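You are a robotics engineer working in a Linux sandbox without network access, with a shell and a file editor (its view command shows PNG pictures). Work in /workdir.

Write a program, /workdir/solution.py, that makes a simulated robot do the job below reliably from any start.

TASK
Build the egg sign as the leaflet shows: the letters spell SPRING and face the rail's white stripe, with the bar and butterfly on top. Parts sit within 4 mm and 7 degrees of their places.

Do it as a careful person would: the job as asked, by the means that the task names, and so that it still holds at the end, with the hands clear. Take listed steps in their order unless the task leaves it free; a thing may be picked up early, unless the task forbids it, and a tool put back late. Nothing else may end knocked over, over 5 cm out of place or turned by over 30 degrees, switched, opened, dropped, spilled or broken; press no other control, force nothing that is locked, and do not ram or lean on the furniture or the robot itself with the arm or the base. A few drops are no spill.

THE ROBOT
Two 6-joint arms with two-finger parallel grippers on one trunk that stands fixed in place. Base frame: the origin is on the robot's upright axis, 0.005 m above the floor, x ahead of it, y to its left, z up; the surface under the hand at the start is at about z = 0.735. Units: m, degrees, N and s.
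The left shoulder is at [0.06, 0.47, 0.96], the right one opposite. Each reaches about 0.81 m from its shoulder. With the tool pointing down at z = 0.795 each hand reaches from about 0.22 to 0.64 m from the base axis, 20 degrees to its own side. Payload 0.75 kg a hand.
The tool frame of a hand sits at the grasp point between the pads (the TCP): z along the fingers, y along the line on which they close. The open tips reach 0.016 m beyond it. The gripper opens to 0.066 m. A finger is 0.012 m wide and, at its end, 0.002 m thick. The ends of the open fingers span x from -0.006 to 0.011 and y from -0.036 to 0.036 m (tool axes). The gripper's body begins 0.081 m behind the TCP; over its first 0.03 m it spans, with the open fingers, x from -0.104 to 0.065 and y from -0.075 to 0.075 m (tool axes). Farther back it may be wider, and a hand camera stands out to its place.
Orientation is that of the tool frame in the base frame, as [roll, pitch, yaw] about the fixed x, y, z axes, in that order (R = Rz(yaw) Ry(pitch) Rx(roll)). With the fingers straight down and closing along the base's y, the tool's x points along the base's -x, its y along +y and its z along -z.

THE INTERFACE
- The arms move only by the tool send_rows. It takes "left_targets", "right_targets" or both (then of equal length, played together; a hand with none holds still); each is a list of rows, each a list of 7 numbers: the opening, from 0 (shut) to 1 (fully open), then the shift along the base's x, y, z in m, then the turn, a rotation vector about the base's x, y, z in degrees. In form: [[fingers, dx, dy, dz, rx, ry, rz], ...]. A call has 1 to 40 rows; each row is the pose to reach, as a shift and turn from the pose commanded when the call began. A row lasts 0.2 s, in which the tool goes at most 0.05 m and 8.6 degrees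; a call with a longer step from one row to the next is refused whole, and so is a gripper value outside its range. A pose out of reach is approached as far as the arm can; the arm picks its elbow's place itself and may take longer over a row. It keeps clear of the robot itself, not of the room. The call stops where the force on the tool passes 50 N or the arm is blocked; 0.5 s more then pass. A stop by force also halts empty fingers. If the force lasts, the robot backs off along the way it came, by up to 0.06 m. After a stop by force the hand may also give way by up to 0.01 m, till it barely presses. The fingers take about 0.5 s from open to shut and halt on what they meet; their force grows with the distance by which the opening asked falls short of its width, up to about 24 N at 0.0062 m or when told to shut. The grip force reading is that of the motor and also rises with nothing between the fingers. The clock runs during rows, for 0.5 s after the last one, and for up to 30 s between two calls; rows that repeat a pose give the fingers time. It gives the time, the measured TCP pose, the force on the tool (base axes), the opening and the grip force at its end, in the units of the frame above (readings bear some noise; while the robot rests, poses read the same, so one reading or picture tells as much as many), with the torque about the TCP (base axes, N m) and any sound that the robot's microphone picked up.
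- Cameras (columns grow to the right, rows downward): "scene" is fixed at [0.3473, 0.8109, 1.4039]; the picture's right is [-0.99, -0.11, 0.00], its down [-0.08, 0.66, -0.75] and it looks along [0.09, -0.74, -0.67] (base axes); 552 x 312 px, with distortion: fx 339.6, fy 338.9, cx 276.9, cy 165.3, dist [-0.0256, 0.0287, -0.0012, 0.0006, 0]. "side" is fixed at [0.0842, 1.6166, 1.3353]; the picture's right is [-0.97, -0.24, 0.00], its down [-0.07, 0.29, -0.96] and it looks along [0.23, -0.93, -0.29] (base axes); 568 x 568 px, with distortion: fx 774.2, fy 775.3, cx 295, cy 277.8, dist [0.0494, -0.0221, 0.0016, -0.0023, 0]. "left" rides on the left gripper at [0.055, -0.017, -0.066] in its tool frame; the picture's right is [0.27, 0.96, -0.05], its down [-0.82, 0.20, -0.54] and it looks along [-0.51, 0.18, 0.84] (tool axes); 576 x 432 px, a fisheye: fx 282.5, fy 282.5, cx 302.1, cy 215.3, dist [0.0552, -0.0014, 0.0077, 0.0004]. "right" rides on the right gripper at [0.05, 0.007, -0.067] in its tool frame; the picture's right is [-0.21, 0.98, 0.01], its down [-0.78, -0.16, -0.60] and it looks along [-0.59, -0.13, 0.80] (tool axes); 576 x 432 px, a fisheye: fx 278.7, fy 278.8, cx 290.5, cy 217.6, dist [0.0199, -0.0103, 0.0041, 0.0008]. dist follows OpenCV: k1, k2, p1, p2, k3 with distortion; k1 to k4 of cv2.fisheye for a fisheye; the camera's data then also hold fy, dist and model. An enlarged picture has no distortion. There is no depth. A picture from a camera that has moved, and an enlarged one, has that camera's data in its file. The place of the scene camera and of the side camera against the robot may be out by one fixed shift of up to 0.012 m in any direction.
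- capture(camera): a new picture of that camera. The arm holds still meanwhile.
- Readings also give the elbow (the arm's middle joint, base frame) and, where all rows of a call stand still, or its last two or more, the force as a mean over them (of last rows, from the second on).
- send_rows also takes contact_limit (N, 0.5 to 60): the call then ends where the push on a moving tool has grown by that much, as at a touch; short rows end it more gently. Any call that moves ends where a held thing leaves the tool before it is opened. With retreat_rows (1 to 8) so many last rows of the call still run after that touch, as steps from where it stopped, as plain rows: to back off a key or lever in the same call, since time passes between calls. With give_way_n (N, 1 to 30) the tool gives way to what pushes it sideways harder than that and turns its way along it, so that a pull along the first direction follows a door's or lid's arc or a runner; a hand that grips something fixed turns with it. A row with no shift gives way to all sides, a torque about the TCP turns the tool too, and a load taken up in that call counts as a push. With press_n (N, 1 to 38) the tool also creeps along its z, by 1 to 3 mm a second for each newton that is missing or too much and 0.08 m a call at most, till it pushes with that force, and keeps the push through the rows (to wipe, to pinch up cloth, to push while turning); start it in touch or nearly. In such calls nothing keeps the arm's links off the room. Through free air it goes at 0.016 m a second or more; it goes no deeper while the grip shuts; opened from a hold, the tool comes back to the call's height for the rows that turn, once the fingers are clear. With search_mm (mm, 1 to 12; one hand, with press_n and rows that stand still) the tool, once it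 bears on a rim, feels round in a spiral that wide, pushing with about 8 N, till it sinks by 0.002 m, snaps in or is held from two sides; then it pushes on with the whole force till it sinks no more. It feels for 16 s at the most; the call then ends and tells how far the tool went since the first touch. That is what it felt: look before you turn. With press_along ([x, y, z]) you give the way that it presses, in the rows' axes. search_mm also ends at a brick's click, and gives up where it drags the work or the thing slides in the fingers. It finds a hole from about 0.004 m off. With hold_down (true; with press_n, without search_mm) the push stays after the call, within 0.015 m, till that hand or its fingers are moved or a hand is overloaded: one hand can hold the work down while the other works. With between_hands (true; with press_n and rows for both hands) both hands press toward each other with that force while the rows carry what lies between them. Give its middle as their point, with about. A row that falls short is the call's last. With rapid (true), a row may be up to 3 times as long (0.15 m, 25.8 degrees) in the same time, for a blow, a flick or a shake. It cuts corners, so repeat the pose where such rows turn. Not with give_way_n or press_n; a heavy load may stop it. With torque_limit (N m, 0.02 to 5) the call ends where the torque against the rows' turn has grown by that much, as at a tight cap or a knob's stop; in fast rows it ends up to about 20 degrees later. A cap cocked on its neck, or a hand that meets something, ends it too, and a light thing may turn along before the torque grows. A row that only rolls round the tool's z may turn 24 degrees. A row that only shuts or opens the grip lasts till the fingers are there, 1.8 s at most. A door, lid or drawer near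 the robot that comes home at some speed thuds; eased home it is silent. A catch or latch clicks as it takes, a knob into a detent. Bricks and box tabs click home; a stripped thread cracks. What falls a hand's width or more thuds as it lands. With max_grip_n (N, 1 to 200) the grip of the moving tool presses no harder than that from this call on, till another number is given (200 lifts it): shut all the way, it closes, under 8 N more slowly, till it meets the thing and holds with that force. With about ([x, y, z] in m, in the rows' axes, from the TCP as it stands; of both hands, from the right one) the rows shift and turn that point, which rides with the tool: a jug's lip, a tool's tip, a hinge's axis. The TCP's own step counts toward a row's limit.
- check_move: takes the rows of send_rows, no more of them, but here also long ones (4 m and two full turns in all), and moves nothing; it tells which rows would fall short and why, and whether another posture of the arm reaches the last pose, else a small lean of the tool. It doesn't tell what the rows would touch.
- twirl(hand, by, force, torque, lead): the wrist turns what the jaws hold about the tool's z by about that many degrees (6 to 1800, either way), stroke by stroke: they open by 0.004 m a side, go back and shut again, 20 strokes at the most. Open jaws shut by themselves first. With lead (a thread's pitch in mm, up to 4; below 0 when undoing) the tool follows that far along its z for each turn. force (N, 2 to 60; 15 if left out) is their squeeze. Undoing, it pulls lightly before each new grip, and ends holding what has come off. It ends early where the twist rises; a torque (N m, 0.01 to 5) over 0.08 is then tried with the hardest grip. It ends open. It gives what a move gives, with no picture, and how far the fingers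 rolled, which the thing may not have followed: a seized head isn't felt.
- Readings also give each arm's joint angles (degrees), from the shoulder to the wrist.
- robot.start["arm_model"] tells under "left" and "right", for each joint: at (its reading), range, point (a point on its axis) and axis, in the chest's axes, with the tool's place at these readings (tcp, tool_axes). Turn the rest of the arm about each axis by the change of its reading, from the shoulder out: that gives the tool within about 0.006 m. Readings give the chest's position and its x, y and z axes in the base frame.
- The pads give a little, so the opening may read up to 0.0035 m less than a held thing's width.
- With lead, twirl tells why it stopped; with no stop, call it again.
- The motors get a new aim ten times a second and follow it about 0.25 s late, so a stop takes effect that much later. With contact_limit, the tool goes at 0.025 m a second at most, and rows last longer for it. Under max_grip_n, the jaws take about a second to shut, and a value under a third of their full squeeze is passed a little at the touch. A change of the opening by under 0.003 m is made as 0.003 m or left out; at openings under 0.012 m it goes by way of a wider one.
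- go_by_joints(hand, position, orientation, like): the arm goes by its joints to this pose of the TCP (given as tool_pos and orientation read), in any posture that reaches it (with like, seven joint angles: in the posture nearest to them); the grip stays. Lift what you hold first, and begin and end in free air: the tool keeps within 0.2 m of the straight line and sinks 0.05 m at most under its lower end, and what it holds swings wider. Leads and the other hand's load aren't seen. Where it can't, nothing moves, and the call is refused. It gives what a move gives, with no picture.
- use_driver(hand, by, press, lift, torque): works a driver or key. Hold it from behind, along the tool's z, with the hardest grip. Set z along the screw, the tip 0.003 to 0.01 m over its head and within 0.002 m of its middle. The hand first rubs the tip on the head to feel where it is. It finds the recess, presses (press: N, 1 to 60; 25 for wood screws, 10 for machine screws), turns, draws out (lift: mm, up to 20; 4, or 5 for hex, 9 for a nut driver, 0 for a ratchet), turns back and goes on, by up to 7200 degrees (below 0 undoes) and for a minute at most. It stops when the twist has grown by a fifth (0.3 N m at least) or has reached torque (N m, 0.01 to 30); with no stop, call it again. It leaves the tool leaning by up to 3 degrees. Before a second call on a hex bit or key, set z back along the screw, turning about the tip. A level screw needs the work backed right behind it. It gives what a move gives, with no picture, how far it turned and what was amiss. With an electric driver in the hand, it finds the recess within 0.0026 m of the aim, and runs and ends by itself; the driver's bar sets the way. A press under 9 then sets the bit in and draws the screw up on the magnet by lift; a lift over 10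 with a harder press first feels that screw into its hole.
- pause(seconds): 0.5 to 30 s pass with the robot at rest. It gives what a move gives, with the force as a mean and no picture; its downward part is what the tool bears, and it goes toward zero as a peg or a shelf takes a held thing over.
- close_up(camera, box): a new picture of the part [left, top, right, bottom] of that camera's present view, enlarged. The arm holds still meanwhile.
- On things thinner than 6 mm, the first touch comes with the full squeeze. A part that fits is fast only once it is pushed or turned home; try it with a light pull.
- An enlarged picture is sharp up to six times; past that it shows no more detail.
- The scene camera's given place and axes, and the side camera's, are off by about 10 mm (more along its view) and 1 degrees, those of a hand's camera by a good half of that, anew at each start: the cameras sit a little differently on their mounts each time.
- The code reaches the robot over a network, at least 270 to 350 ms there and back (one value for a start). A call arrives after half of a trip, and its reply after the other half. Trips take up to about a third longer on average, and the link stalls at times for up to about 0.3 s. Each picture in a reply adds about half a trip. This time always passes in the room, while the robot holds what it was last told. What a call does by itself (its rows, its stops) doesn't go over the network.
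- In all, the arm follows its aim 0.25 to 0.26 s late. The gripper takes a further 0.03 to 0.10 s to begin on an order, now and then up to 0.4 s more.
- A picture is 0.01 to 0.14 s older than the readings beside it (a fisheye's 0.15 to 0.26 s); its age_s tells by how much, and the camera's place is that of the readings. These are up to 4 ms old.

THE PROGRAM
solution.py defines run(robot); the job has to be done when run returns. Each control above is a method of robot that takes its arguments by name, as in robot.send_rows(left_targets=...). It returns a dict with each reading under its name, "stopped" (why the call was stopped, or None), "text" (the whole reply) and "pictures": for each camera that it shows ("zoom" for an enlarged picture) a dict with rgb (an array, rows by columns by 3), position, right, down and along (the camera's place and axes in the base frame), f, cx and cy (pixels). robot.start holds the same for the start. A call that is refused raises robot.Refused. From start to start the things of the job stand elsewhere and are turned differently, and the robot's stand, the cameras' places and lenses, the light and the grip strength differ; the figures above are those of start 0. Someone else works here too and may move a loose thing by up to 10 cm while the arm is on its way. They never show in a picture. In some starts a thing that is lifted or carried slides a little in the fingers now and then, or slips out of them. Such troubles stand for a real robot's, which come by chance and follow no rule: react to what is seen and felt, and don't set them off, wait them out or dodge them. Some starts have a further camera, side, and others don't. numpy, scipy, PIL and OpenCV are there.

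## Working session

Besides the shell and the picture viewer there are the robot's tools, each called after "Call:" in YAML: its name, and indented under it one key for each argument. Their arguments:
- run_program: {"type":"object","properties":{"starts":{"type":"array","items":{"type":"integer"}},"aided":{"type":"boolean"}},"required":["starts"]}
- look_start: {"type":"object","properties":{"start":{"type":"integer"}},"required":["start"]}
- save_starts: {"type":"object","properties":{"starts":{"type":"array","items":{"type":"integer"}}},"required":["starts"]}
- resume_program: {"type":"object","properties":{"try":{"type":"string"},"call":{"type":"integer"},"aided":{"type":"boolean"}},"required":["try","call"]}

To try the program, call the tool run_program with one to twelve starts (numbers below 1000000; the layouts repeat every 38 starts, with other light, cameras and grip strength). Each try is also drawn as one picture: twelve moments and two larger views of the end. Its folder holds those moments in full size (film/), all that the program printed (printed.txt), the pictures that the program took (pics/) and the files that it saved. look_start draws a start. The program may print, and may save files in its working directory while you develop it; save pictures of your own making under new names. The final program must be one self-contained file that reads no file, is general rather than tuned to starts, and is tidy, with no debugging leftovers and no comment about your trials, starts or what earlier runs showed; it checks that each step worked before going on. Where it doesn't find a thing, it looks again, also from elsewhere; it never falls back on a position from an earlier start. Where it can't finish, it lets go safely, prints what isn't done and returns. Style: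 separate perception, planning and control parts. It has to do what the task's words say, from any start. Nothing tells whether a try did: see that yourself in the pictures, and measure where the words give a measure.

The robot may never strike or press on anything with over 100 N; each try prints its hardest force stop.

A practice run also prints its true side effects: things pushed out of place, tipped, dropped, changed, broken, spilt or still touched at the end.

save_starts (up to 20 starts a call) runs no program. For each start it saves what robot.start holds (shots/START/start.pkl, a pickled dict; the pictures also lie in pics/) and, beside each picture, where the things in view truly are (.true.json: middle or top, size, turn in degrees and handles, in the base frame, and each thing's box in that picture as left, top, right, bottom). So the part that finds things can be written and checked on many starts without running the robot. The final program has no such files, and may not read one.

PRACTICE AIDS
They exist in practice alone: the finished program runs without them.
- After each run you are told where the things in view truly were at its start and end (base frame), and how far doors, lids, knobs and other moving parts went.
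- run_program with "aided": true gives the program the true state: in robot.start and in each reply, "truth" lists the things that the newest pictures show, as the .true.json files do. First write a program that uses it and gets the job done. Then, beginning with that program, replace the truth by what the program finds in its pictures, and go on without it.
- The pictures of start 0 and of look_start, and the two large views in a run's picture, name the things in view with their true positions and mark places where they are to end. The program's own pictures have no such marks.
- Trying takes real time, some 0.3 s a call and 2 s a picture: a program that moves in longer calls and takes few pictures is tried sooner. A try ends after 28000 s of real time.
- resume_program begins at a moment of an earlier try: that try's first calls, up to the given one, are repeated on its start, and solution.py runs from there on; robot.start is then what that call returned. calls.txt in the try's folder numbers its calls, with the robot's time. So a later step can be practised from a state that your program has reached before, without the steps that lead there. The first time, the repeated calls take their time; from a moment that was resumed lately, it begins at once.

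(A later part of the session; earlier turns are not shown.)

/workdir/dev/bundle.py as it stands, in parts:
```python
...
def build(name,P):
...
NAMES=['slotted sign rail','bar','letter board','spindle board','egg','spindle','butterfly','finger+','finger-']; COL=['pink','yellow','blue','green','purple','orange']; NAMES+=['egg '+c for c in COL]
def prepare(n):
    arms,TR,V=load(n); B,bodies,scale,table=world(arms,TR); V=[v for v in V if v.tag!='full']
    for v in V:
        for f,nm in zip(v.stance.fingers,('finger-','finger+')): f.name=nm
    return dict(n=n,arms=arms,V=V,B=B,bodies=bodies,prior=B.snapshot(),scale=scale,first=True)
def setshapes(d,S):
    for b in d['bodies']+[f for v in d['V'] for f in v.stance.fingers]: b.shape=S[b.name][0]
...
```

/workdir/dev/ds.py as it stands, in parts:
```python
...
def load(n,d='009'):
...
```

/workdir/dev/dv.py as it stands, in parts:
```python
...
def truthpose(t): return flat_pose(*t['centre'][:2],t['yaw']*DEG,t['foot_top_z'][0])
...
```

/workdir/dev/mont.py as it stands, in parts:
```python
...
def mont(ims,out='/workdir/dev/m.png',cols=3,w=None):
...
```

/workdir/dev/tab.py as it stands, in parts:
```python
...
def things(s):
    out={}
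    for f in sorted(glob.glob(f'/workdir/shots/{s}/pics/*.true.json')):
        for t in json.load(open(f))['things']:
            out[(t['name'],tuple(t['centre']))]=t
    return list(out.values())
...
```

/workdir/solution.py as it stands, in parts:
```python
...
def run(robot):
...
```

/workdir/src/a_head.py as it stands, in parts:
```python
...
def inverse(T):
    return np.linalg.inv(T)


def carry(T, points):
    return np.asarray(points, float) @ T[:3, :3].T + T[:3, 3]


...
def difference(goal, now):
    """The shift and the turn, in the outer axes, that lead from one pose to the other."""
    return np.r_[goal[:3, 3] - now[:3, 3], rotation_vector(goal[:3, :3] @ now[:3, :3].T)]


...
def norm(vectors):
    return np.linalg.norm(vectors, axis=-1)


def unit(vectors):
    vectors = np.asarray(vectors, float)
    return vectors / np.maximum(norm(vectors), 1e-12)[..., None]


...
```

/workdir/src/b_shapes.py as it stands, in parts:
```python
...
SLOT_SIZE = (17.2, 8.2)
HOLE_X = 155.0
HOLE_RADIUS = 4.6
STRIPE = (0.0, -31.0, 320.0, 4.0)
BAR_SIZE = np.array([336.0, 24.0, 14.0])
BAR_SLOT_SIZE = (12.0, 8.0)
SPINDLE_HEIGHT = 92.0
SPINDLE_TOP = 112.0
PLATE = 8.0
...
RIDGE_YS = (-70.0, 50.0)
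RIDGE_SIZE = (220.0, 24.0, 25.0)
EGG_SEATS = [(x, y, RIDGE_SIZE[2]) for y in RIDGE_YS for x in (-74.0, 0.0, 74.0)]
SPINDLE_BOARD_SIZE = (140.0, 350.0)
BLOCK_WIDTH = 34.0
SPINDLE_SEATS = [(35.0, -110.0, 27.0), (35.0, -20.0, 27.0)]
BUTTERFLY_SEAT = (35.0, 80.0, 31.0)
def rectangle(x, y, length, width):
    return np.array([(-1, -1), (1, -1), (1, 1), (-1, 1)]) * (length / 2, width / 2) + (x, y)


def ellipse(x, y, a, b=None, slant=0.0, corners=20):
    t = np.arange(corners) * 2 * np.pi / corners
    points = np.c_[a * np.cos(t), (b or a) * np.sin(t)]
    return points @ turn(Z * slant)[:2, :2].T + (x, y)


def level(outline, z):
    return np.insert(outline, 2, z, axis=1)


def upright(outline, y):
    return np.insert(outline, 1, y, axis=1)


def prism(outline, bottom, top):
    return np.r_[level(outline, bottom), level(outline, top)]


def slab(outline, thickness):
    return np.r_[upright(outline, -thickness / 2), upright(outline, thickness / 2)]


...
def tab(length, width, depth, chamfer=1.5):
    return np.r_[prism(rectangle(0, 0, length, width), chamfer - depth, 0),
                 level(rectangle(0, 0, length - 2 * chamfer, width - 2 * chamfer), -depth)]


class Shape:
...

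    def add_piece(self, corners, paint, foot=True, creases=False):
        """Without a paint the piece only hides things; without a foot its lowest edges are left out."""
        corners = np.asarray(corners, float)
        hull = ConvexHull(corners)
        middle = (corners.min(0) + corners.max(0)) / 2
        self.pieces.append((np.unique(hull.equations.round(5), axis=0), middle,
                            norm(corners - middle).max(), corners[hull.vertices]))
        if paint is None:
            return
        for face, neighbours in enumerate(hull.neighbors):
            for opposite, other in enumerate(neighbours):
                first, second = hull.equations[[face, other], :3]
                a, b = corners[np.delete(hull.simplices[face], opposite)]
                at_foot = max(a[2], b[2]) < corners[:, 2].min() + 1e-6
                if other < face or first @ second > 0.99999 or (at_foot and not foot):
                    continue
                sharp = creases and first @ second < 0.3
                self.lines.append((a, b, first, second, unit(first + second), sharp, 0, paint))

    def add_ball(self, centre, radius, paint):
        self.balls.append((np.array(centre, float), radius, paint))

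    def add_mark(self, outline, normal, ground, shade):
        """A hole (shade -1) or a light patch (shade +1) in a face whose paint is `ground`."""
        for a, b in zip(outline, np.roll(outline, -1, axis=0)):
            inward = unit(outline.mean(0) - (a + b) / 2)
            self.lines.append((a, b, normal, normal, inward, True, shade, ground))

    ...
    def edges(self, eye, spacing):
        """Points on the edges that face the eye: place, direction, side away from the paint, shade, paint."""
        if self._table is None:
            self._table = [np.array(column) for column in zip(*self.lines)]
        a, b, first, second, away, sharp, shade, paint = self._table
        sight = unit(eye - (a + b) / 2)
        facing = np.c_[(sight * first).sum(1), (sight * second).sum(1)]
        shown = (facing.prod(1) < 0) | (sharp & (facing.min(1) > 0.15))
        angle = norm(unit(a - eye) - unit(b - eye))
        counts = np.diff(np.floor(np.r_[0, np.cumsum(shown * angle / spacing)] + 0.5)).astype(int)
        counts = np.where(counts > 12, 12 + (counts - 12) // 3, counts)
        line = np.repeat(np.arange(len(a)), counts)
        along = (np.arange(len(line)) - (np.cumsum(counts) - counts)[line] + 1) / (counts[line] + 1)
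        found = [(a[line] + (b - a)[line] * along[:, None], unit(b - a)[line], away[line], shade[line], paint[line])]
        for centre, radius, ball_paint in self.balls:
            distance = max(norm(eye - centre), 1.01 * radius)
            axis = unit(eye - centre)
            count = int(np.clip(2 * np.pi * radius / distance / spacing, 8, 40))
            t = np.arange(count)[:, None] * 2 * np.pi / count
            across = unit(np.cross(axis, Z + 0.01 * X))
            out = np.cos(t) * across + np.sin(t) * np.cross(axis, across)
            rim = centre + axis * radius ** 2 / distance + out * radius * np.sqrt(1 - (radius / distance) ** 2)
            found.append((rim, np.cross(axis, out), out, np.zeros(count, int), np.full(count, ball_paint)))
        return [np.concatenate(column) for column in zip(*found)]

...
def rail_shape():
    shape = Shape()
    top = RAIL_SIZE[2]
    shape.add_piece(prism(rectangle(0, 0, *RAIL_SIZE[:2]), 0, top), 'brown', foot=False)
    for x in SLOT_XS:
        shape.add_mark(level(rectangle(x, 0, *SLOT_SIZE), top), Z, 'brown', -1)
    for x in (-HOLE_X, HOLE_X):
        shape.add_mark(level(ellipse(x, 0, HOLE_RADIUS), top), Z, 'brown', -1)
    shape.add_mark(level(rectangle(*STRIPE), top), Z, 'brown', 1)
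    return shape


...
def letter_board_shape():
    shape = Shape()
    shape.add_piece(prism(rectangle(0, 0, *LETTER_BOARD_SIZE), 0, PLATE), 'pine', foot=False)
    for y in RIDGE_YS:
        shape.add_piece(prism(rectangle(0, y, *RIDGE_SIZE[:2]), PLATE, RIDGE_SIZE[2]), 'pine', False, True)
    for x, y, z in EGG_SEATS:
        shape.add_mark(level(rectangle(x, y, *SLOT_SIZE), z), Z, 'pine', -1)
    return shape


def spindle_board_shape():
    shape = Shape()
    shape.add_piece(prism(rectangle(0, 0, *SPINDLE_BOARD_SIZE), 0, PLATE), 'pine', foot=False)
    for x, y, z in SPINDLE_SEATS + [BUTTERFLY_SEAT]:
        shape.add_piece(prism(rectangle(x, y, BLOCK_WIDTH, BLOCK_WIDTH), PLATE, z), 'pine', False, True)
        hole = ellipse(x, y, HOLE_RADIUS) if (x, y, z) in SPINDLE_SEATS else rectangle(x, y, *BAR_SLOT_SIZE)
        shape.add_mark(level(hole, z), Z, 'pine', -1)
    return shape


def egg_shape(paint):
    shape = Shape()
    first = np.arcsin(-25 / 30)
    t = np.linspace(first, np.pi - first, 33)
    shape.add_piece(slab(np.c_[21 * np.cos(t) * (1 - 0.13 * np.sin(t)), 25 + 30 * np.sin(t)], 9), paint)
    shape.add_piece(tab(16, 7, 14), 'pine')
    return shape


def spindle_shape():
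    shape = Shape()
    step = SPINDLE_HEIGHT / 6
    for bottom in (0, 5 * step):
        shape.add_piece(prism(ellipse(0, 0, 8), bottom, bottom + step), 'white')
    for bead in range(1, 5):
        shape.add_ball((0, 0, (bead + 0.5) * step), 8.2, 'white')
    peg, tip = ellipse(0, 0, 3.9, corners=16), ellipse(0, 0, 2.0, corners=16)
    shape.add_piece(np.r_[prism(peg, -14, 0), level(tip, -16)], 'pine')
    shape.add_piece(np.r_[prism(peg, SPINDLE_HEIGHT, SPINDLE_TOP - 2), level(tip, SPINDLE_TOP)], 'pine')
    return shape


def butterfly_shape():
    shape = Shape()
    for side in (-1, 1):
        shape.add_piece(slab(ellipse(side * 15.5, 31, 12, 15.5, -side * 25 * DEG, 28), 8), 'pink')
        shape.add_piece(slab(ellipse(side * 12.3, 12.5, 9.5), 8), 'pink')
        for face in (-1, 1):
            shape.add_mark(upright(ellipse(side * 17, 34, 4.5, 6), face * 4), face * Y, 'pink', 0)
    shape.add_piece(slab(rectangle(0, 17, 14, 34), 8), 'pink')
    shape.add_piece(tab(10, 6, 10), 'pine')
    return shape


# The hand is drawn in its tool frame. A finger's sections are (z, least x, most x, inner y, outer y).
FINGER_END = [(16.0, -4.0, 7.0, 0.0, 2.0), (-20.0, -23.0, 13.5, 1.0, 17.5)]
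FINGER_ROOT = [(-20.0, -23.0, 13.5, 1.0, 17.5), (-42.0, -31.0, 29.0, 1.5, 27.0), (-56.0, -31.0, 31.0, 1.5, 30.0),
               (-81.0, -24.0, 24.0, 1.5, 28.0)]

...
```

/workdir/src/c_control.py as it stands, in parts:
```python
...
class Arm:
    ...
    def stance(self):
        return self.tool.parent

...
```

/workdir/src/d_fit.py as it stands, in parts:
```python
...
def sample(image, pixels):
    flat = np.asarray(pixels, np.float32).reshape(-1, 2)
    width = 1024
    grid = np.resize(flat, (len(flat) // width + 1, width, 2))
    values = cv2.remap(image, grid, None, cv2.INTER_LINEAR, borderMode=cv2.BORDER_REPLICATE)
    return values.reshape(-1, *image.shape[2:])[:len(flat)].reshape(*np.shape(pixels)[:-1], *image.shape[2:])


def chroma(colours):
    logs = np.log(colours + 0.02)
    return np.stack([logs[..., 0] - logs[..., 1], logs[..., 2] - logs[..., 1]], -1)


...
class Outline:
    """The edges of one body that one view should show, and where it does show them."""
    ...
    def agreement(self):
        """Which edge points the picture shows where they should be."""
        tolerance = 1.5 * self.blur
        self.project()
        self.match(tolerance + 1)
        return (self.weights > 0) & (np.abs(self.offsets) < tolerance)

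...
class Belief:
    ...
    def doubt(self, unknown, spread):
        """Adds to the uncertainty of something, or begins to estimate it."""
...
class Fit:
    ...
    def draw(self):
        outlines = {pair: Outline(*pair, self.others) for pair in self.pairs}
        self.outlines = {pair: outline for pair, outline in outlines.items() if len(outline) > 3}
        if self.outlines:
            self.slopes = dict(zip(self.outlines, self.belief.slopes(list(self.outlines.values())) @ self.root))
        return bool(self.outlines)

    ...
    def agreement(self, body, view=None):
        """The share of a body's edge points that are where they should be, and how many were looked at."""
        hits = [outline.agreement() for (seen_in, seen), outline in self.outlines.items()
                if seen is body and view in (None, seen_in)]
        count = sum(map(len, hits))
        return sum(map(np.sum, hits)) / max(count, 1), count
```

```bash
cd /workdir/dev; cat > v4.py <<'E'
from ds import *
for n in (1,3,10,26,33):
    L=pickle.load(open(f'../runs/009_start{n}/log.pkl','rb'))
    for nm in('letter board','slotted sign rail','spindle board','top bar'):
        print(n,nm,[(t['centre'],t['yaw']) for t in things(n) if t['name']==nm],{(tuple(t['centre']),t['yaw']) for l in L for t in l['truth'] if t['name']==nm})
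    b=[t for t in things(n) if t['name']=='letter board'][0]; s=[t for t in things(n) if t['name']=='slotted sign rail'][0]['size'][0]/.34
    print(b, np.array([carry(inverse(truthpose(b)),t['centre'])/s/MM for t in things(n) if t['name']=='letter egg']).round(1).tolist())
E
python v4.py
```

```text
1 letter board [([0.431, -0.331, 0.752], -88.0)] {((0.431, -0.331, 0.752), -88.0)}
1 slotted sign rail [([0.486, -0.044, 0.753], 152.0)] {((0.486, -0.044, 0.753), 152.0)}
1 spindle board [([0.447, 0.237, 0.755], -96.0)] {((0.447, 0.237, 0.755), -96.0)}
1 top bar [([0.452, 0.276, 0.763], -6.0)] {((0.452, 0.276, 0.763), -6.0)}
{'name': 'letter board', 'centre': [0.431, -0.331, 0.752], 'size': [0.227, 0.278, 0.026], 'yaw': -88.0, 'tilt': 0, 'foot_top_z': [0.739, 0.765], 'box': [268, 280, 355, 316]} [[-73.4, -70.3, 45.7], [0.5, -70.0, 45.7], [74.4, -69.7, 45.7], [-74.1, 50.2, 45.7], [74.6, 49.9, 45.7], [-0.2, 50.6, 45.7]]
3 letter board [([0.404, -0.303, 0.746], -91.0)] {((0.404, -0.303, 0.746), -91.0)}
3 slotted sign rail [([0.418, 0.047, 0.747], -71.0)] {((0.418, 0.047, 0.747), -71.0)}
3 spindle board [([0.424, 0.339, 0.749], -89.0)] {((0.424, 0.339, 0.749), -89.0)}
3 top bar [([0.432, 0.51, 0.746], -21.0)] {((0.432, 0.51, 0.746), -21.0)}
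{'name': 'letter board', 'centre': [0.404, -0.303, 0.746], 'size': [0.225, 0.276, 0.026], 'yaw': -91.0, 'tilt': 0, 'foot_top_z': [0.733, 0.759], 'box': [253, 279, 372, 315]} [[-74.4, 49.7, 46.1], [73.7, -70.3, 46.1], [-0.9, 50.0, 46.1], [0.3, -70.6, 46.1], [-74.2, -70.9, 46.1], [73.6, 50.3, 46.1]]
10 letter board [([0.412, -0.36, 0.761], -106.0)] {((0.412, -0.36, 0.761), -106.0)}
10 slotted sign rail [([0.527, -0.054, 0.761], -172.0)] {((0.527, -0.054, 0.761), -172.0)}
10 spindle board [([0.556, 0.219, 0.764], -93.0)] {((0.556, 0.219, 0.764), -93.0)}
10 top bar [([0.501, 0.26, 0.77], 174.0)] {((0.501, 0.26, 0.77), 174.0)}
{'name': 'letter board', 'centre': [0.412, -0.36, 0.761], 'size': [0.204, 0.25, 0.023], 'yaw': -106.0, 'tilt': 0, 'foot_top_z': [0.749, 0.772], 'box': [332, 257, 460, 308]} [[73.9, -69.8, 45.3], [-0.2, -69.7, 45.3], [73.2, 50.2, 45.3], [-74.4, -69.6, 45.3], [-0.9, 50.3, 45.3], [-75.1, 50.3, 45.3]]
26 letter board [([0.388, -0.385, 0.754], -119.0)] {((0.388, -0.385, 0.754), -119.0)}
26 slotted sign rail [([0.448, -0.123, 0.755], -157.0)] {((0.448, -0.123, 0.755), -157.0)}
26 spindle board [([0.485, 0.145, 0.757], -96.0)] {((0.485, 0.145, 0.757), -96.0)}
26 top bar [([0.488, 0.191, 0.764], -180.0)] {((0.488, 0.191, 0.764), -180.0)}
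{'name': 'letter board', 'centre': [0.388, -0.385, 0.754], 'size': [0.208, 0.255, 0.024], 'yaw': -119.0, 'tilt': 0, 'foot_top_z': [0.743, 0.766], 'box': [306, 295, 506, 351]} [[-0.4, -69.2, 45.5], [73.6, -69.4, 45.5], [73.7, 50.5, 45.5], [-74.2, 50.9, 45.5], [-74.3, -69.1, 45.5], [-0.3, 50.7, 45.5]]
33 letter board [([0.575, -0.204, 0.747], -72.0)] {((0.575, -0.204, 0.747), -72.0)}
33 slotted sign rail [([0.473, 0.112, 0.747], 76.0)] {((0.473, 0.112, 0.747), 76.0)}
33 spindle board [([0.527, 0.42, 0.75], -88.0)] {((0.527, 0.42, 0.75), -88.0)}
33 top bar [([0.668, 0.433, 0.749], -98.0)] {((0.668, 0.433, 0.749), -98.0)}
{'name': 'letter board', 'centre': [0.575, -0.204, 0.747], 'size': [0.237, 0.29, 0.027], 'yaw': -72.0, 'tilt': 0, 'foot_top_z': [0.733, 0.76], 'box': [120, 258, 315, 320]} [[73.9, 50.2, 45.5], [-73.5, -69.9, 45.5], [0.8, -69.6, 45.5], [-0.4, 49.9, 45.5], [74.0, -69.9, 45.5], [-73.8, 49.4, 45.5]]
```

```bash
cd /workdir/dev; cat > v5.py <<'E'
from bundle import *
d=prepare(int(sys.argv[1])); S={nm:(build(nm,P),) for nm in NAMES}; setshapes(d,S); B,V,bodies=d['B'],d['V'],d['bodies']; p0=[b.pose for b in bodies]; ims=[]
for v in V[:4]:
    B.doubt(v.stance,np.r_[[.0004]*3,[.1*DEG]*3])
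    Fit(B,[(v,b) for b in v.stance.fingers],bodies).run()
    ims.append(draw(v,bodies[:3]+v.stance.fingers,bodies))
    f=Fit(B,[(v,b) for b in bodies[:3]],bodies).run()
    print((v.arm.errors.state[:6]/DEG).round(1),[(difference(b.pose,p)[:2]/MM).round(1) for b,p in zip(bodies[:3],p0)],[f.agreement(b) for b in bodies[:3]],d['scale'].state)
    ims.append(draw(v,bodies[:3]+v.stance.fingers,bodies))
mont(ims,cols=4,w=480)
E
python v5.py 1
```

```text
[-0.6  0.5 -0.1 -1.  -0.5  2.3] [array([1.1, 0.3]), array([-1.5, -0.4]), array([0., 0.])] [(np.float64(0.6746987951807228), 83), (np.float64(0.41739130434782606), 115), (0.0, 0)] [1.029]
[-0.3  0.4 -0.5 -1.   0.2  2.8] [array([2.3, 0.5]), array([-3.1, -0.5]), array([-0.2,  0.2])] [(np.float64(0.7384615384615385), 130), (np.float64(0.4342105263157895), 76), (np.float64(0.625), 48)] [1.029]
[-0.2  0.4 -0.6 -1.   0.5  2.9] [array([2.1, 0.3]), array([-3.5, -0.8]), array([-0.2,  0.2])] [(np.float64(0.6521739130434783), 69), (np.float64(0.23958333333333334), 96), (np.float64(0.6666666666666666), 18)] [1.029]
[-0.2  0.5 -0.9 -0.9  0.8  2.8] [array([2.1, 0.4]), array([-2.4, -1.3]), array([-0.5, -0. ])] [(0.0, 0), (np.float64(0.6), 100), (0.0, 0)] [1.03]
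```

View /workdir/dev/m.png

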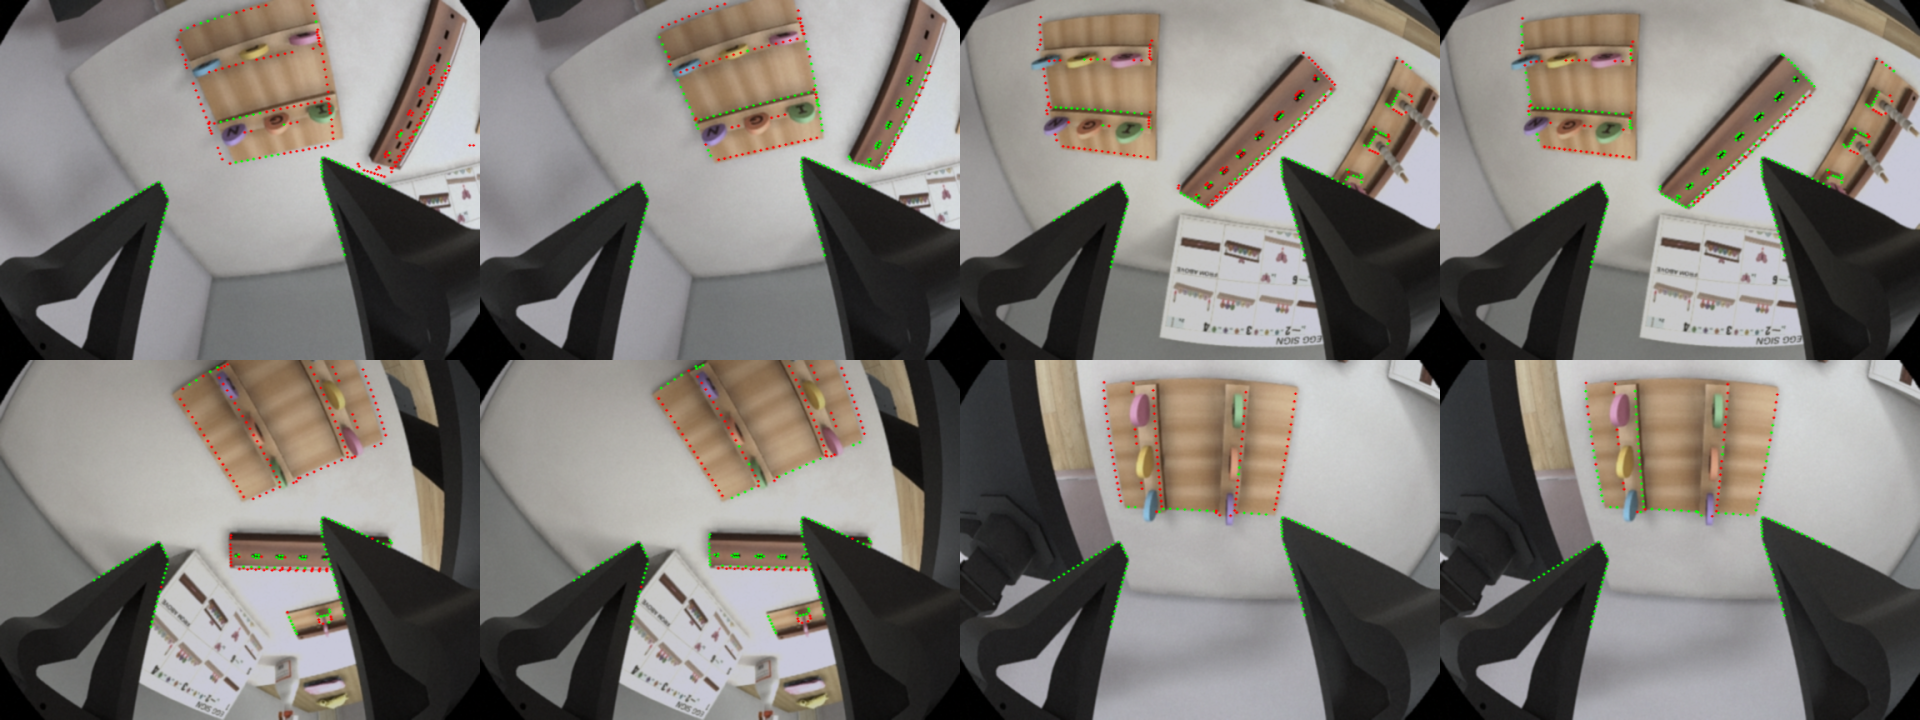

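```bash
cd /workdir; python - <<'E'
s=open('src/b_shapes.py').read()
def rep(a,b):
    global s
    assert a in s,a
    s=s.replace(a,b)
rep("HOLE_X = 155.0\nHOLE_RADIUS = 4.6\nSTRIPE = (0.0, -31.0, 320.0, 4.0)","HOLE_X = 156.0\nHOLE_RADIUS = 4.5\nSTRIPE = (0.0, -31.0, 320.0, 4.2)")
rep("BAR_SLOT_SIZE = (12.0, 8.0)\nSPINDLE_HEIGHT = 92.0\nSPINDLE_TOP = 112.0","BAR_SLOT_SIZE = (11.0, 8.0)\nSPINDLE_HEIGHT = 88.0\nPEG = 20.0")
rep("RIDGE_SIZE = (220.0, 24.0, 25.0)","RIDGE_SIZE = (210.0, 30.0, 25.0)")
rep("BLOCK_WIDTH = 34.0\nSPINDLE_SEATS = [(35.0, -110.0, 27.0), (35.0, -20.0, 27.0)]","SPINDLE_SEATS = [(35.0, -110.0, 31.0), (35.0, -20.0, 31.0)]")
rep("level(rectangle(*STRIPE), top)","level(rectangle(*STRIPE), top + 0.7)")
rep("""PLATE, RIDGE_SIZE[2]), 'pine', False, True)""","PLATE, RIDGE_SIZE[2]), None)")
rep("""    for x, y, z in SPINDLE_SEATS + [BUTTERFLY_SEAT]:
        shape.add_piece(prism(rectangle(x, y, BLOCK_WIDTH, BLOCK_WIDTH), PLATE, z), 'pine', False, True)
        hole = ellipse(x, y, HOLE_RADIUS) if (x, y, z) in SPINDLE_SEATS else rectangle(x, y, *BAR_SLOT_SIZE)
        shape.add_mark(level(hole, z), Z, 'pine', -1)
""","""    for (x, y, z), width in zip(SPINDLE_SEATS + [BUTTERFLY_SEAT], (40, 40, 34)):
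        shape.add_piece(prism(rectangle(x, y, 40, width), PLATE, z), None)
""")
rep("""    first = np.arcsin(-25 / 30)
    t = np.linspace(first, np.pi - first, 33)
    shape.add_piece(slab(np.c_[21 * np.cos(t) * (1 - 0.13 * np.sin(t)), 25 + 30 * np.sin(t)], 9), paint)""","""    first = np.arcsin(-25.5 / 29.7)
    t = np.linspace(first, np.pi - first, 33)
    shape.add_piece(slab(np.c_[21 * np.cos(t) * (1 - 0.165 * np.sin(t)), 25.5 + 29.7 * np.sin(t)], 8.3), paint)""")
rep("""    step = SPINDLE_HEIGHT / 6
    for bottom in (0, 5 * step):
        shape.add_piece(prism(ellipse(0, 0, 8), bottom, bottom + step), 'white')
    for bead in range(1, 5):
        shape.add_ball((0, 0, (bead + 0.5) * step), 8.2, 'white')
    peg, tip = ellipse(0, 0, 3.9, corners=16), ellipse(0, 0, 2.0, corners=16)
    shape.add_piece(np.r_[prism(peg, -14, 0), level(tip, -16)], 'pine')
    shape.add_piece(np.r_[prism(peg, SPINDLE_HEIGHT, SPINDLE_TOP - 2), level(tip, SPINDLE_TOP)], 'pine')""","""    top = SPINDLE_HEIGHT
    for bottom in (0, top - 14):
        shape.add_piece(prism(ellipse(0, 0, 8), bottom, bottom + 14), 'white')
    for bead in range(4):
        shape.add_ball((0, 0, top / 2 + (bead - 1.5) * 14.8), 8.4, 'white')
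    peg, tip = ellipse(0, 0, 4.0, corners=16), ellipse(0, 0, 2.4, corners=16)
    shape.add_piece(np.r_[prism(peg, 2 - PEG, 0), level(tip, -PEG)], 'pine')
    shape.add_piece(np.r_[prism(peg, top, top + PEG - 2), level(tip, top + PEG)], 'pine')""")
rep("""        shape.add_piece(slab(ellipse(side * 15.5, 31, 12, 15.5, -side * 25 * DEG, 28), 8), 'pink')
        shape.add_piece(slab(ellipse(side * 12.3, 12.5, 9.5), 8), 'pink')
        for face in (-1, 1):
            shape.add_mark(upright(ellipse(side * 17, 34, 4.5, 6), face * 4), face * Y, 'pink', 0)
    shape.add_piece(slab(rectangle(0, 17, 14, 34), 8), 'pink')
    shape.add_piece(tab(10, 6, 10), 'pine')""","""        shape.add_piece(slab(ellipse(side * 15, 31.3, 12, 17, -side * 33 * DEG, 28), 7.7), 'pink')
        shape.add_piece(slab(ellipse(side * 13, 12.5, 9), 7.7), 'pink')
        for face in (-1, 1):
            shape.add_mark(upright(ellipse(side * 17, 34, 4.6, 6.5), face * 3.9), face * Y, 'pink', 0)
    shape.add_piece(slab(rectangle(0, 18, 14, 36), 8), None)
    shape.add_piece(tab(10, 7, 10), 'pine')""")
rep("""FINGER_END = [(16.0, -4.0, 7.0, 0.0, 2.0), (-20.0, -23.0, 13.5, 1.0, 17.5)]
FINGER_ROOT = [(-20.0, -23.0, 13.5, 1.0, 17.5), (-42.0, -31.0, 29.0, 1.5, 27.0), (-56.0, -31.0, 31.0, 1.5, 30.0),
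               (-81.0, -24.0, 24.0, 1.5, 28.0)]""","""FINGER_END = [(16.0, -1.3, 8.7, 0.0, 1.6), (-15.0, -12.4, 14.8, 3.0, 15.5)]
FINGER_ROOT = [(-15.0, -12.4, 14.8, 3.0, 15.5), (-42.0, -26.0, 29.0, 5.0, 29.0), (-56.0, -29.0, 31.0, 5.0, 32.0),
               (-81.0, -24.0, 24.0, 5.0, 30.0)]""")
rep("def add_piece(self, corners, paint, foot=True, creases=False):","def add_piece(self, corners, paint, foot=True):")
rep("""                sharp = creases and first @ second < 0.3
                self.lines.append((a, b, first, second, unit(first + second), sharp, 0, paint))""","""                self.lines.append((a, b, first, second, unit(first + second), False, 0, paint))""")
rep("a, b, first, second, away, sharp, shade, paint = self._table","a, b, first, second, away, marked, shade, paint = self._table")
rep("(sharp & (facing","(marked & (facing")
open('src/b_shapes.py','w').write(s)
E
cd dev; cat > v6.py <<'E'
from ds import *
D=pickle.load(open('bundle.pkl','rb'))
for d in D:
  for tags in(('survey','near'),('z',)):
    C={}
    for v in d['V']:
        if v.tag not in tags: continue
        for b in d['bodies']+v.stance.fingers:
            if d['n'] in(1,33) and b.name[:3] in('egg','let'): continue
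            o=Outline(v,b,d['bodies'])
            if len(o)<15: continue
            a=o.agreement()&(o.shade==0); c=sample(v.image,o.pixels+(o.offsets[:,None]-2.5)*o.normals)
            if b.name=='spindle': a&=o.points[:,2]<90
            C.setdefault(b.name.rstrip('+-'),[]).append(c[a])
    for k,c in C.items():
        c=np.vstack(c); ch=chroma(c); print('%-18s'%k,d['n'],tags[0],np.median(ch,0).round(2),(np.diff(np.percentile(ch,[16,84],axis=0),axis=0)[0]/2).round(2),np.percentile(c.mean(1),[3,50,97]).round(2))
E
python v6.py | sort -s -k1,2 | awk '{print}' | sort -s -t'[' -k1,1 | cut -c1-90
```

```text
bar                1 survey [ 0.26 -0.15] [0.06 0.06] [0.16 0.46 0.57]
bar                1 z [ 0.3  -0.23] [0.07 0.08] [0.18 0.37 0.58]
bar                10 survey [ 0.2  -0.36] [0.03 0.08] [0.19 0.48 0.58]
bar                10 z [ 0.21 -0.4 ] [0.05 0.14] [0.2  0.46 0.57]
bar                26 survey [ 0.26 -0.17] [0.04 0.07] [0.2  0.47 0.57]
bar                26 z [ 0.26 -0.18] [0.08 0.12] [0.2  0.46 0.56]
bar                3 survey [ 0.21 -0.24] [0.03 0.04] [0.15 0.29 0.64]
bar                3 z [ 0.2  -0.22] [0.02 0.03] [0.15 0.2  0.62]
bar                33 survey [ 0.25 -0.25] [0.02 0.04] [0.22 0.59 0.68]
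bar                33 z [ 0.27 -0.28] [0.01 0.04] [0.2  0.61 0.64]
butterfly          1 survey [0.34 0.14] [0.07 0.03] [0.44 0.62 0.94]
butterfly          1 z [0.42 0.18] [0.11 0.05] [0.47 0.57 0.84]
butterfly          10 survey [ 0.35 -0.08] [0.08 0.07] [0.46 0.6  0.96]
butterfly          10 z [ 0.37 -0.08] [0.09 0.07] [0.47 0.56 0.88]
butterfly          26 survey [0.39 0.12] [0.07 0.04] [0.45 0.63 1.02]
butterfly          26 z [0.41 0.12] [0.06 0.03] [0.49 0.59 0.98]
butterfly          3 survey [0.31 0.03] [0.07 0.05] [0.47 0.65 1.  ]
butterfly          3 z [0.33 0.04] [0.07 0.05] [0.49 0.63 0.95]
butterfly          33 survey [0.41 0.03] [0.12 0.06] [0.49 0.62 1.11]
butterfly          33 z [0.46 0.06] [0.08 0.06] [0.48 0.54 1.06]
egg blue           10 survey [-0.18  0.15] [0.02 0.03] [0.41 0.66 0.86]
egg blue           10 z [-0.19  0.21] [0.02 0.03] [0.48 0.65 0.84]
egg blue           26 survey [-0.28  0.12] [0.03 0.02] [0.41 0.65 1.  ]
egg blue           26 z [-0.27  0.18] [0.04 0.03] [0.56 0.7  1.05]
egg blue           3 survey [-0.23  0.14] [0.03 0.05] [0.38 0.71 0.97]
egg blue           3 z [-0.19  0.12] [0.04 0.04] [0.43 0.63 0.9 ]
egg green          10 survey [-0.19 -0.32] [0.04 0.1 ] [0.34 0.5  0.89]
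egg green          10 z [-0.22 -0.33] [0.03 0.09] [0.33 0.47 0.83]
egg green          26 survey [-0.23 -0.35] [0.04 0.06] [0.4  0.6  1.03]
egg green          26 z [-0.22 -0.3 ] [0.06 0.08] [0.36 0.5  0.84]
egg green          3 survey [-0.24 -0.33] [0.03 0.09] [0.34 0.57 0.9 ]
egg green          3 z [-0.19 -0.36] [0.03 0.07] [0.31 0.48 0.82]
egg orange         10 survey [ 0.29 -0.52] [0.05 0.09] [0.37 0.56 0.83]
egg orange         10 z [ 0.29 -0.54] [0.06 0.11] [0.4  0.53 0.76]
egg orange         26 survey [ 0.38 -0.26] [0.04 0.02] [0.42 0.65 0.98]
egg orange         26 z [ 0.38 -0.28] [0.05 0.04] [0.38 0.56 0.76]
egg orange         3 survey [ 0.31 -0.46] [0.06 0.08] [0.42 0.66 0.81]
egg orange         3 z [ 0.31 -0.45] [0.03 0.04] [0.48 0.55 0.82]
egg pink           10 survey [ 0.33 -0.02] [0.05 0.06] [0.39 0.65 1.04]
egg pink           10 z [0.33 0.01] [0.05 0.06] [0.41 0.73 1.07]
egg pink           26 survey [0.39 0.17] [0.05 0.03] [0.39 0.69 1.07]
egg pink           26 z [0.39 0.16] [0.05 0.03] [0.51 0.71 0.98]
egg pink           3 survey [0.37 0.06] [0.1  0.06] [0.41 0.67 1.04]
egg pink           3 z [0.36 0.03] [0.08 0.08] [0.45 0.65 1.04]
egg purple         10 survey [0.18 0.24] [0.04 0.04] [0.41 0.61 0.97]
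egg purple         10 z [0.2  0.28] [0.03 0.05] [0.39 0.54 0.85]
egg purple         26 survey [0.16 0.33] [0.04 0.03] [0.37 0.69 1.02]
egg purple         26 z [0.2  0.35] [0.06 0.04] [0.37 0.56 0.82]
egg purple         3 survey [0.2  0.29] [0.05 0.04] [0.41 0.59 1.  ]
egg purple         3 z [0.2  0.23] [0.03 0.05] [0.39 0.48 0.85]
egg yellow         10 survey [ 0.09 -0.69] [0.07 0.13] [0.3  0.58 1.01]
egg yellow         10 z [ 0.1  -0.77] [0.07 0.1 ] [0.39 0.53 0.96]
egg yellow         26 survey [ 0.15 -0.58] [0.02 0.03] [0.5  0.68 0.92]
egg yellow         26 z [ 0.15 -0.61] [0.03 0.02] [0.49 0.63 0.8 ]
egg yellow         3 survey [ 0.1  -0.75] [0.06 0.1 ] [0.38 0.64 0.9 ]
egg yellow         3 z [ 0.12 -0.67] [0.03 0.03] [0.46 0.54 0.94]
finger             1 survey [ 0.05 -0.06] [0.03 0.03] [0.13 0.2  0.31]
finger             1 z [ 0.06 -0.05] [0.04 0.05] [0.15 0.22 0.39]
finger             10 survey [ 0.07 -0.08] [0.03 0.04] [0.17 0.24 0.37]
finger             10 z [ 0.07 -0.09] [0.03 0.05] [0.19 0.31 0.44]
finger             26 survey [ 0.04 -0.06] [0.03 0.03] [0.17 0.24 0.38]
finger             26 z [ 0.05 -0.05] [0.03 0.03] [0.2  0.27 0.45]
finger             3 survey [ 0.05 -0.06] [0.03 0.04] [0.14 0.25 0.37]
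finger             3 z [ 0.07 -0.06] [0.04 0.05] [0.19 0.31 0.44]
finger             33 survey [ 0.06 -0.06] [0.04 0.05] [0.13 0.22 0.34]
finger             33 z [ 0.07 -0.06] [0.05 0.06] [0.14 0.26 0.44]
letter board       10 survey [ 0.13 -0.37] [0.02 0.06] [0.43 0.67 0.88]
letter board       10 z [ 0.12 -0.39] [0.02 0.08] [0.44 0.69 0.89]
letter board       26 survey [ 0.18 -0.25] [0.03 0.04] [0.43 0.67 0.9 ]
letter board       26 z [ 0.17 -0.26] [0.03 0.05] [0.45 0.71 0.87]
letter board       3 survey [ 0.15 -0.34] [0.03 0.06] [0.42 0.68 0.87]
letter board       3 z [ 0.14 -0.35] [0.02 0.05] [0.41 0.7  0.87]
slotted sign rail  1 survey [ 0.26 -0.15] [0.06 0.04] [0.21 0.47 0.65]
slotted sign rail  1 z [ 0.26 -0.18] [0.03 0.03] [0.36 0.47 0.54]
slotted sign rail  10 survey [ 0.22 -0.36] [0.03 0.08] [0.21 0.43 0.7 ]
slotted sign rail  10 z [ 0.19 -0.27] [0.03 0.08] [0.43 0.48 0.54]
slotted sign rail  26 survey [ 0.27 -0.18] [0.03 0.04] [0.23 0.48 0.67]
slotted sign rail  26 z [ 0.24 -0.12] [0.03 0.06] [0.47 0.52 0.56]
slotted sign rail  3 survey [ 0.22 -0.24] [0.04 0.06] [0.26 0.53 0.66]
slotted sign rail  3 z [ 0.21 -0.23] [0.01 0.03] [0.34 0.44 0.59]
slotted sign rail  33 survey [ 0.2  -0.19] [0.05 0.06] [0.29 0.59 0.79]
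slotted sign rail  33 z [ 0.24 -0.2 ] [0.02 0.04] [0.42 0.55 0.65]
spindle            1 survey [ 0.04 -0.05] [0.02 0.02] [0.44 0.63 0.87]
spindle            1 z [ 0.04 -0.02] [0.02 0.03] [0.51 0.65 0.84]
spindle            10 survey [ 0.03 -0.1 ] [0.02 0.03] [0.46 0.68 0.92]
spindle            10 z [ 0.03 -0.12] [0.02 0.04] [0.53 0.7  0.91]
spindle            26 survey [ 0.03 -0.05] [0.02 0.02] [0.45 0.67 0.89]
spindle            26 z [ 0.03 -0.05] [0.02 0.02] [0.5  0.65 0.92]
spindle            3 survey [ 0.03 -0.07] [0.02 0.03] [0.47 0.68 1.01]
spindle            3 z [ 0.02 -0.06] [0.02 0.02] [0.53 0.78 1.  ]
spindle            33 survey [ 0.06 -0.08] [0.02 0.03] [0.44 0.67 1.  ]
spindle            33 z [ 0.07 -0.07] [0.03 0.04] [0.47 0.7  1.01]
spindle board      1 survey [ 0.18 -0.22] [0.03 0.03] [0.36 0.65 0.8 ]
spindle board      1 z [ 0.19 -0.27] [0.05 0.04] [0.38 0.62 0.75]
spindle board      10 survey [ 0.13 -0.39] [0.03 0.06] [0.35 0.68 0.84]
spindle board      10 z [ 0.13 -0.42] [0.03 0.07] [0.39 0.66 0.82]
spindle board      26 survey [ 0.18 -0.26] [0.04 0.05] [0.35 0.67 0.85]
spindle board      26 z [ 0.18 -0.28] [0.04 0.05] [0.41 0.69 0.83]
spindle board      3 survey [ 0.12 -0.27] [0.03 0.05] [0.38 0.78 0.89]
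spindle board      3 z [ 0.13 -0.29] [0.03 0.06] [0.43 0.71 0.89]
spindle board      33 survey [ 0.16 -0.29] [0.04 0.05] [0.39 0.83 0.97]
spindle board      33 z [ 0.17 -0.32] [0.05 0.08] [0.39 0.82 0.97]
```

```bash
cd /workdir/dev; cat > v7.py <<'E'
from ds import *
for n in (1,10,33):
    arms,TR,V=load(n)
    for h in arms:
        for tg in('z','near'):
            w=np.array([v.white for v in V if v.tag==tg and v.arm.side==h]); print(n,h,tg,w[:,1].round(),(w/w[:,1:2]).mean(0).round(2),(w/w[:,1:2]).std(0).round(3))
a=arms['left']; print(a.kinematics.low/DEG,a.kinematics.high/DEG)
for n in list(range(38))+[38,41,68,79]:
    T=things(n); b=[t for t in T if t['name']=='spray bottle']
    def dist(t): 
        p=np.abs(carry(inverse(truthpose(t)),b[0]['centre'])[:2])-np.array(t['size'][:2])/2; return norm(np.maximum(p,0))
    print(n,(b[0]['centre'][:2],b[0]['size'],min((round(float(dist(t)),2),t['name']) for t in T if t['name'] in('top bar','letter board','spindle board','slotted sign rail'))) if b else None,end='; ')
print({t['name'] for n in range(38) for t in things(n)},[t for t in things(0) if 'leaf' in t['name']])
E
python v7.py
```

```text
1 left z [298. 283. 296. 232. 277. 304. 270. 307. 294. 270. 267.] [1.06 1.   0.88] [0.017 0.    0.017]
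1 left near [237. 240. 242. 238. 218. 252. 235. 239. 238. 240. 227.] [1.03 1.   0.94] [0.01  0.    0.006]
1 right z [200. 210. 190. 257. 206. 234. 274. 243. 263.] [1.04 1.   0.87] [0.017 0.    0.042]
1 right near [248. 238. 219. 250. 225. 238. 253. 254. 243.] [1.01 1.   0.91] [0.012 0.    0.014]
10 left z [247. 209. 253. 217. 261. 245. 225. 266. 181. 250. 234.] [0.98 1.   0.92] [0.008 0.    0.011]
10 left near [217. 218. 201. 214. 231. 223. 199. 225. 225. 194. 191.] [1.1  1.   0.99] [0.005 0.    0.01 ]
10 right z [183. 206. 176. 226. 207. 214. 259. 240. 250.] [0.99 1.   0.87] [0.01  0.    0.012]
10 right near [178. 222. 169. 201. 203. 221. 198. 209. 199.] [1.04 1.   1.  ] [0.009 0.    0.009]
33 left z [194. 172. 185. 209. 176. 194. 182. 186. 191. 180. 172.] [1.11 1.   0.94] [0.008 0.    0.005]
33 left near [201. 204. 200. 191. 203. 234. 204. 191. 199. 227. 221.] [1.01 1.   0.94] [0.003 0.    0.003]
33 right z [172. 181. 170. 196. 162. 188. 233. 203. 205.] [0.99 1.   1.  ] [0.012 0.    0.026]
33 right near [222. 229. 241. 254. 224. 243. 254. 246. 255.] [0.91 1.   0.96] [0.005 0.    0.011]
[-174.99   -92.783   -9.222 -174.97     8.    -175.051] [175.01   81.217 166.778 175.03  125.971 174.949]
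0 ([0.668, -0.303], [0.111, 0.058, 0.27], (0.13, 'letter board')); 1 None; 2 None; 3 None; 4 None; 5 ([0.704, -0.422], [0.111, 0.058, 0.27], (0.16, 'letter board')); 6 None; 7 None; 8 None; 9 None; 10 ([0.677, -0.378], [0.111, 0.058, 0.27], (0.13, 'letter board')); 11 None; 12 None; 13 ([0.692, -0.325], [0.111, 0.058, 0.27], (0.14, 'letter board')); 14 None; 15 None; 16 ([0.589, -0.559], [0.111, 0.058, 0.27], (0.18, 'letter board')); 17 None; 18 None; 19 None; 20 None; 21 None; 22 None; 23 None; 24 ([0.572, 0.471], [0.111, 0.058, 0.27], (0.15, 'spindle board')); 25 None; 26 ([0.644, -0.614], [0.111, 0.058, 0.27], (0.21, 'letter board')); 27 None; 28 None; 29 ([0.723, -0.457], [0.111, 0.058, 0.27], (0.19, 'letter board')); 30 None; 31 None; 32 None; 33 None; 34 None; 35 None; 36 None; 37 None; 38 ([0.668, -0.303], [0.111, 0.058, 0.27], (0.13, 'letter board')); 41 None; 68 None; 79 None; {'wooden butterfly', 'spray bottle', 'letter egg', 'spindle board', 'letter board', 'top bar', 'slotted sign rail', 'beaded spindle', 'egg sign leaflet'} []
```

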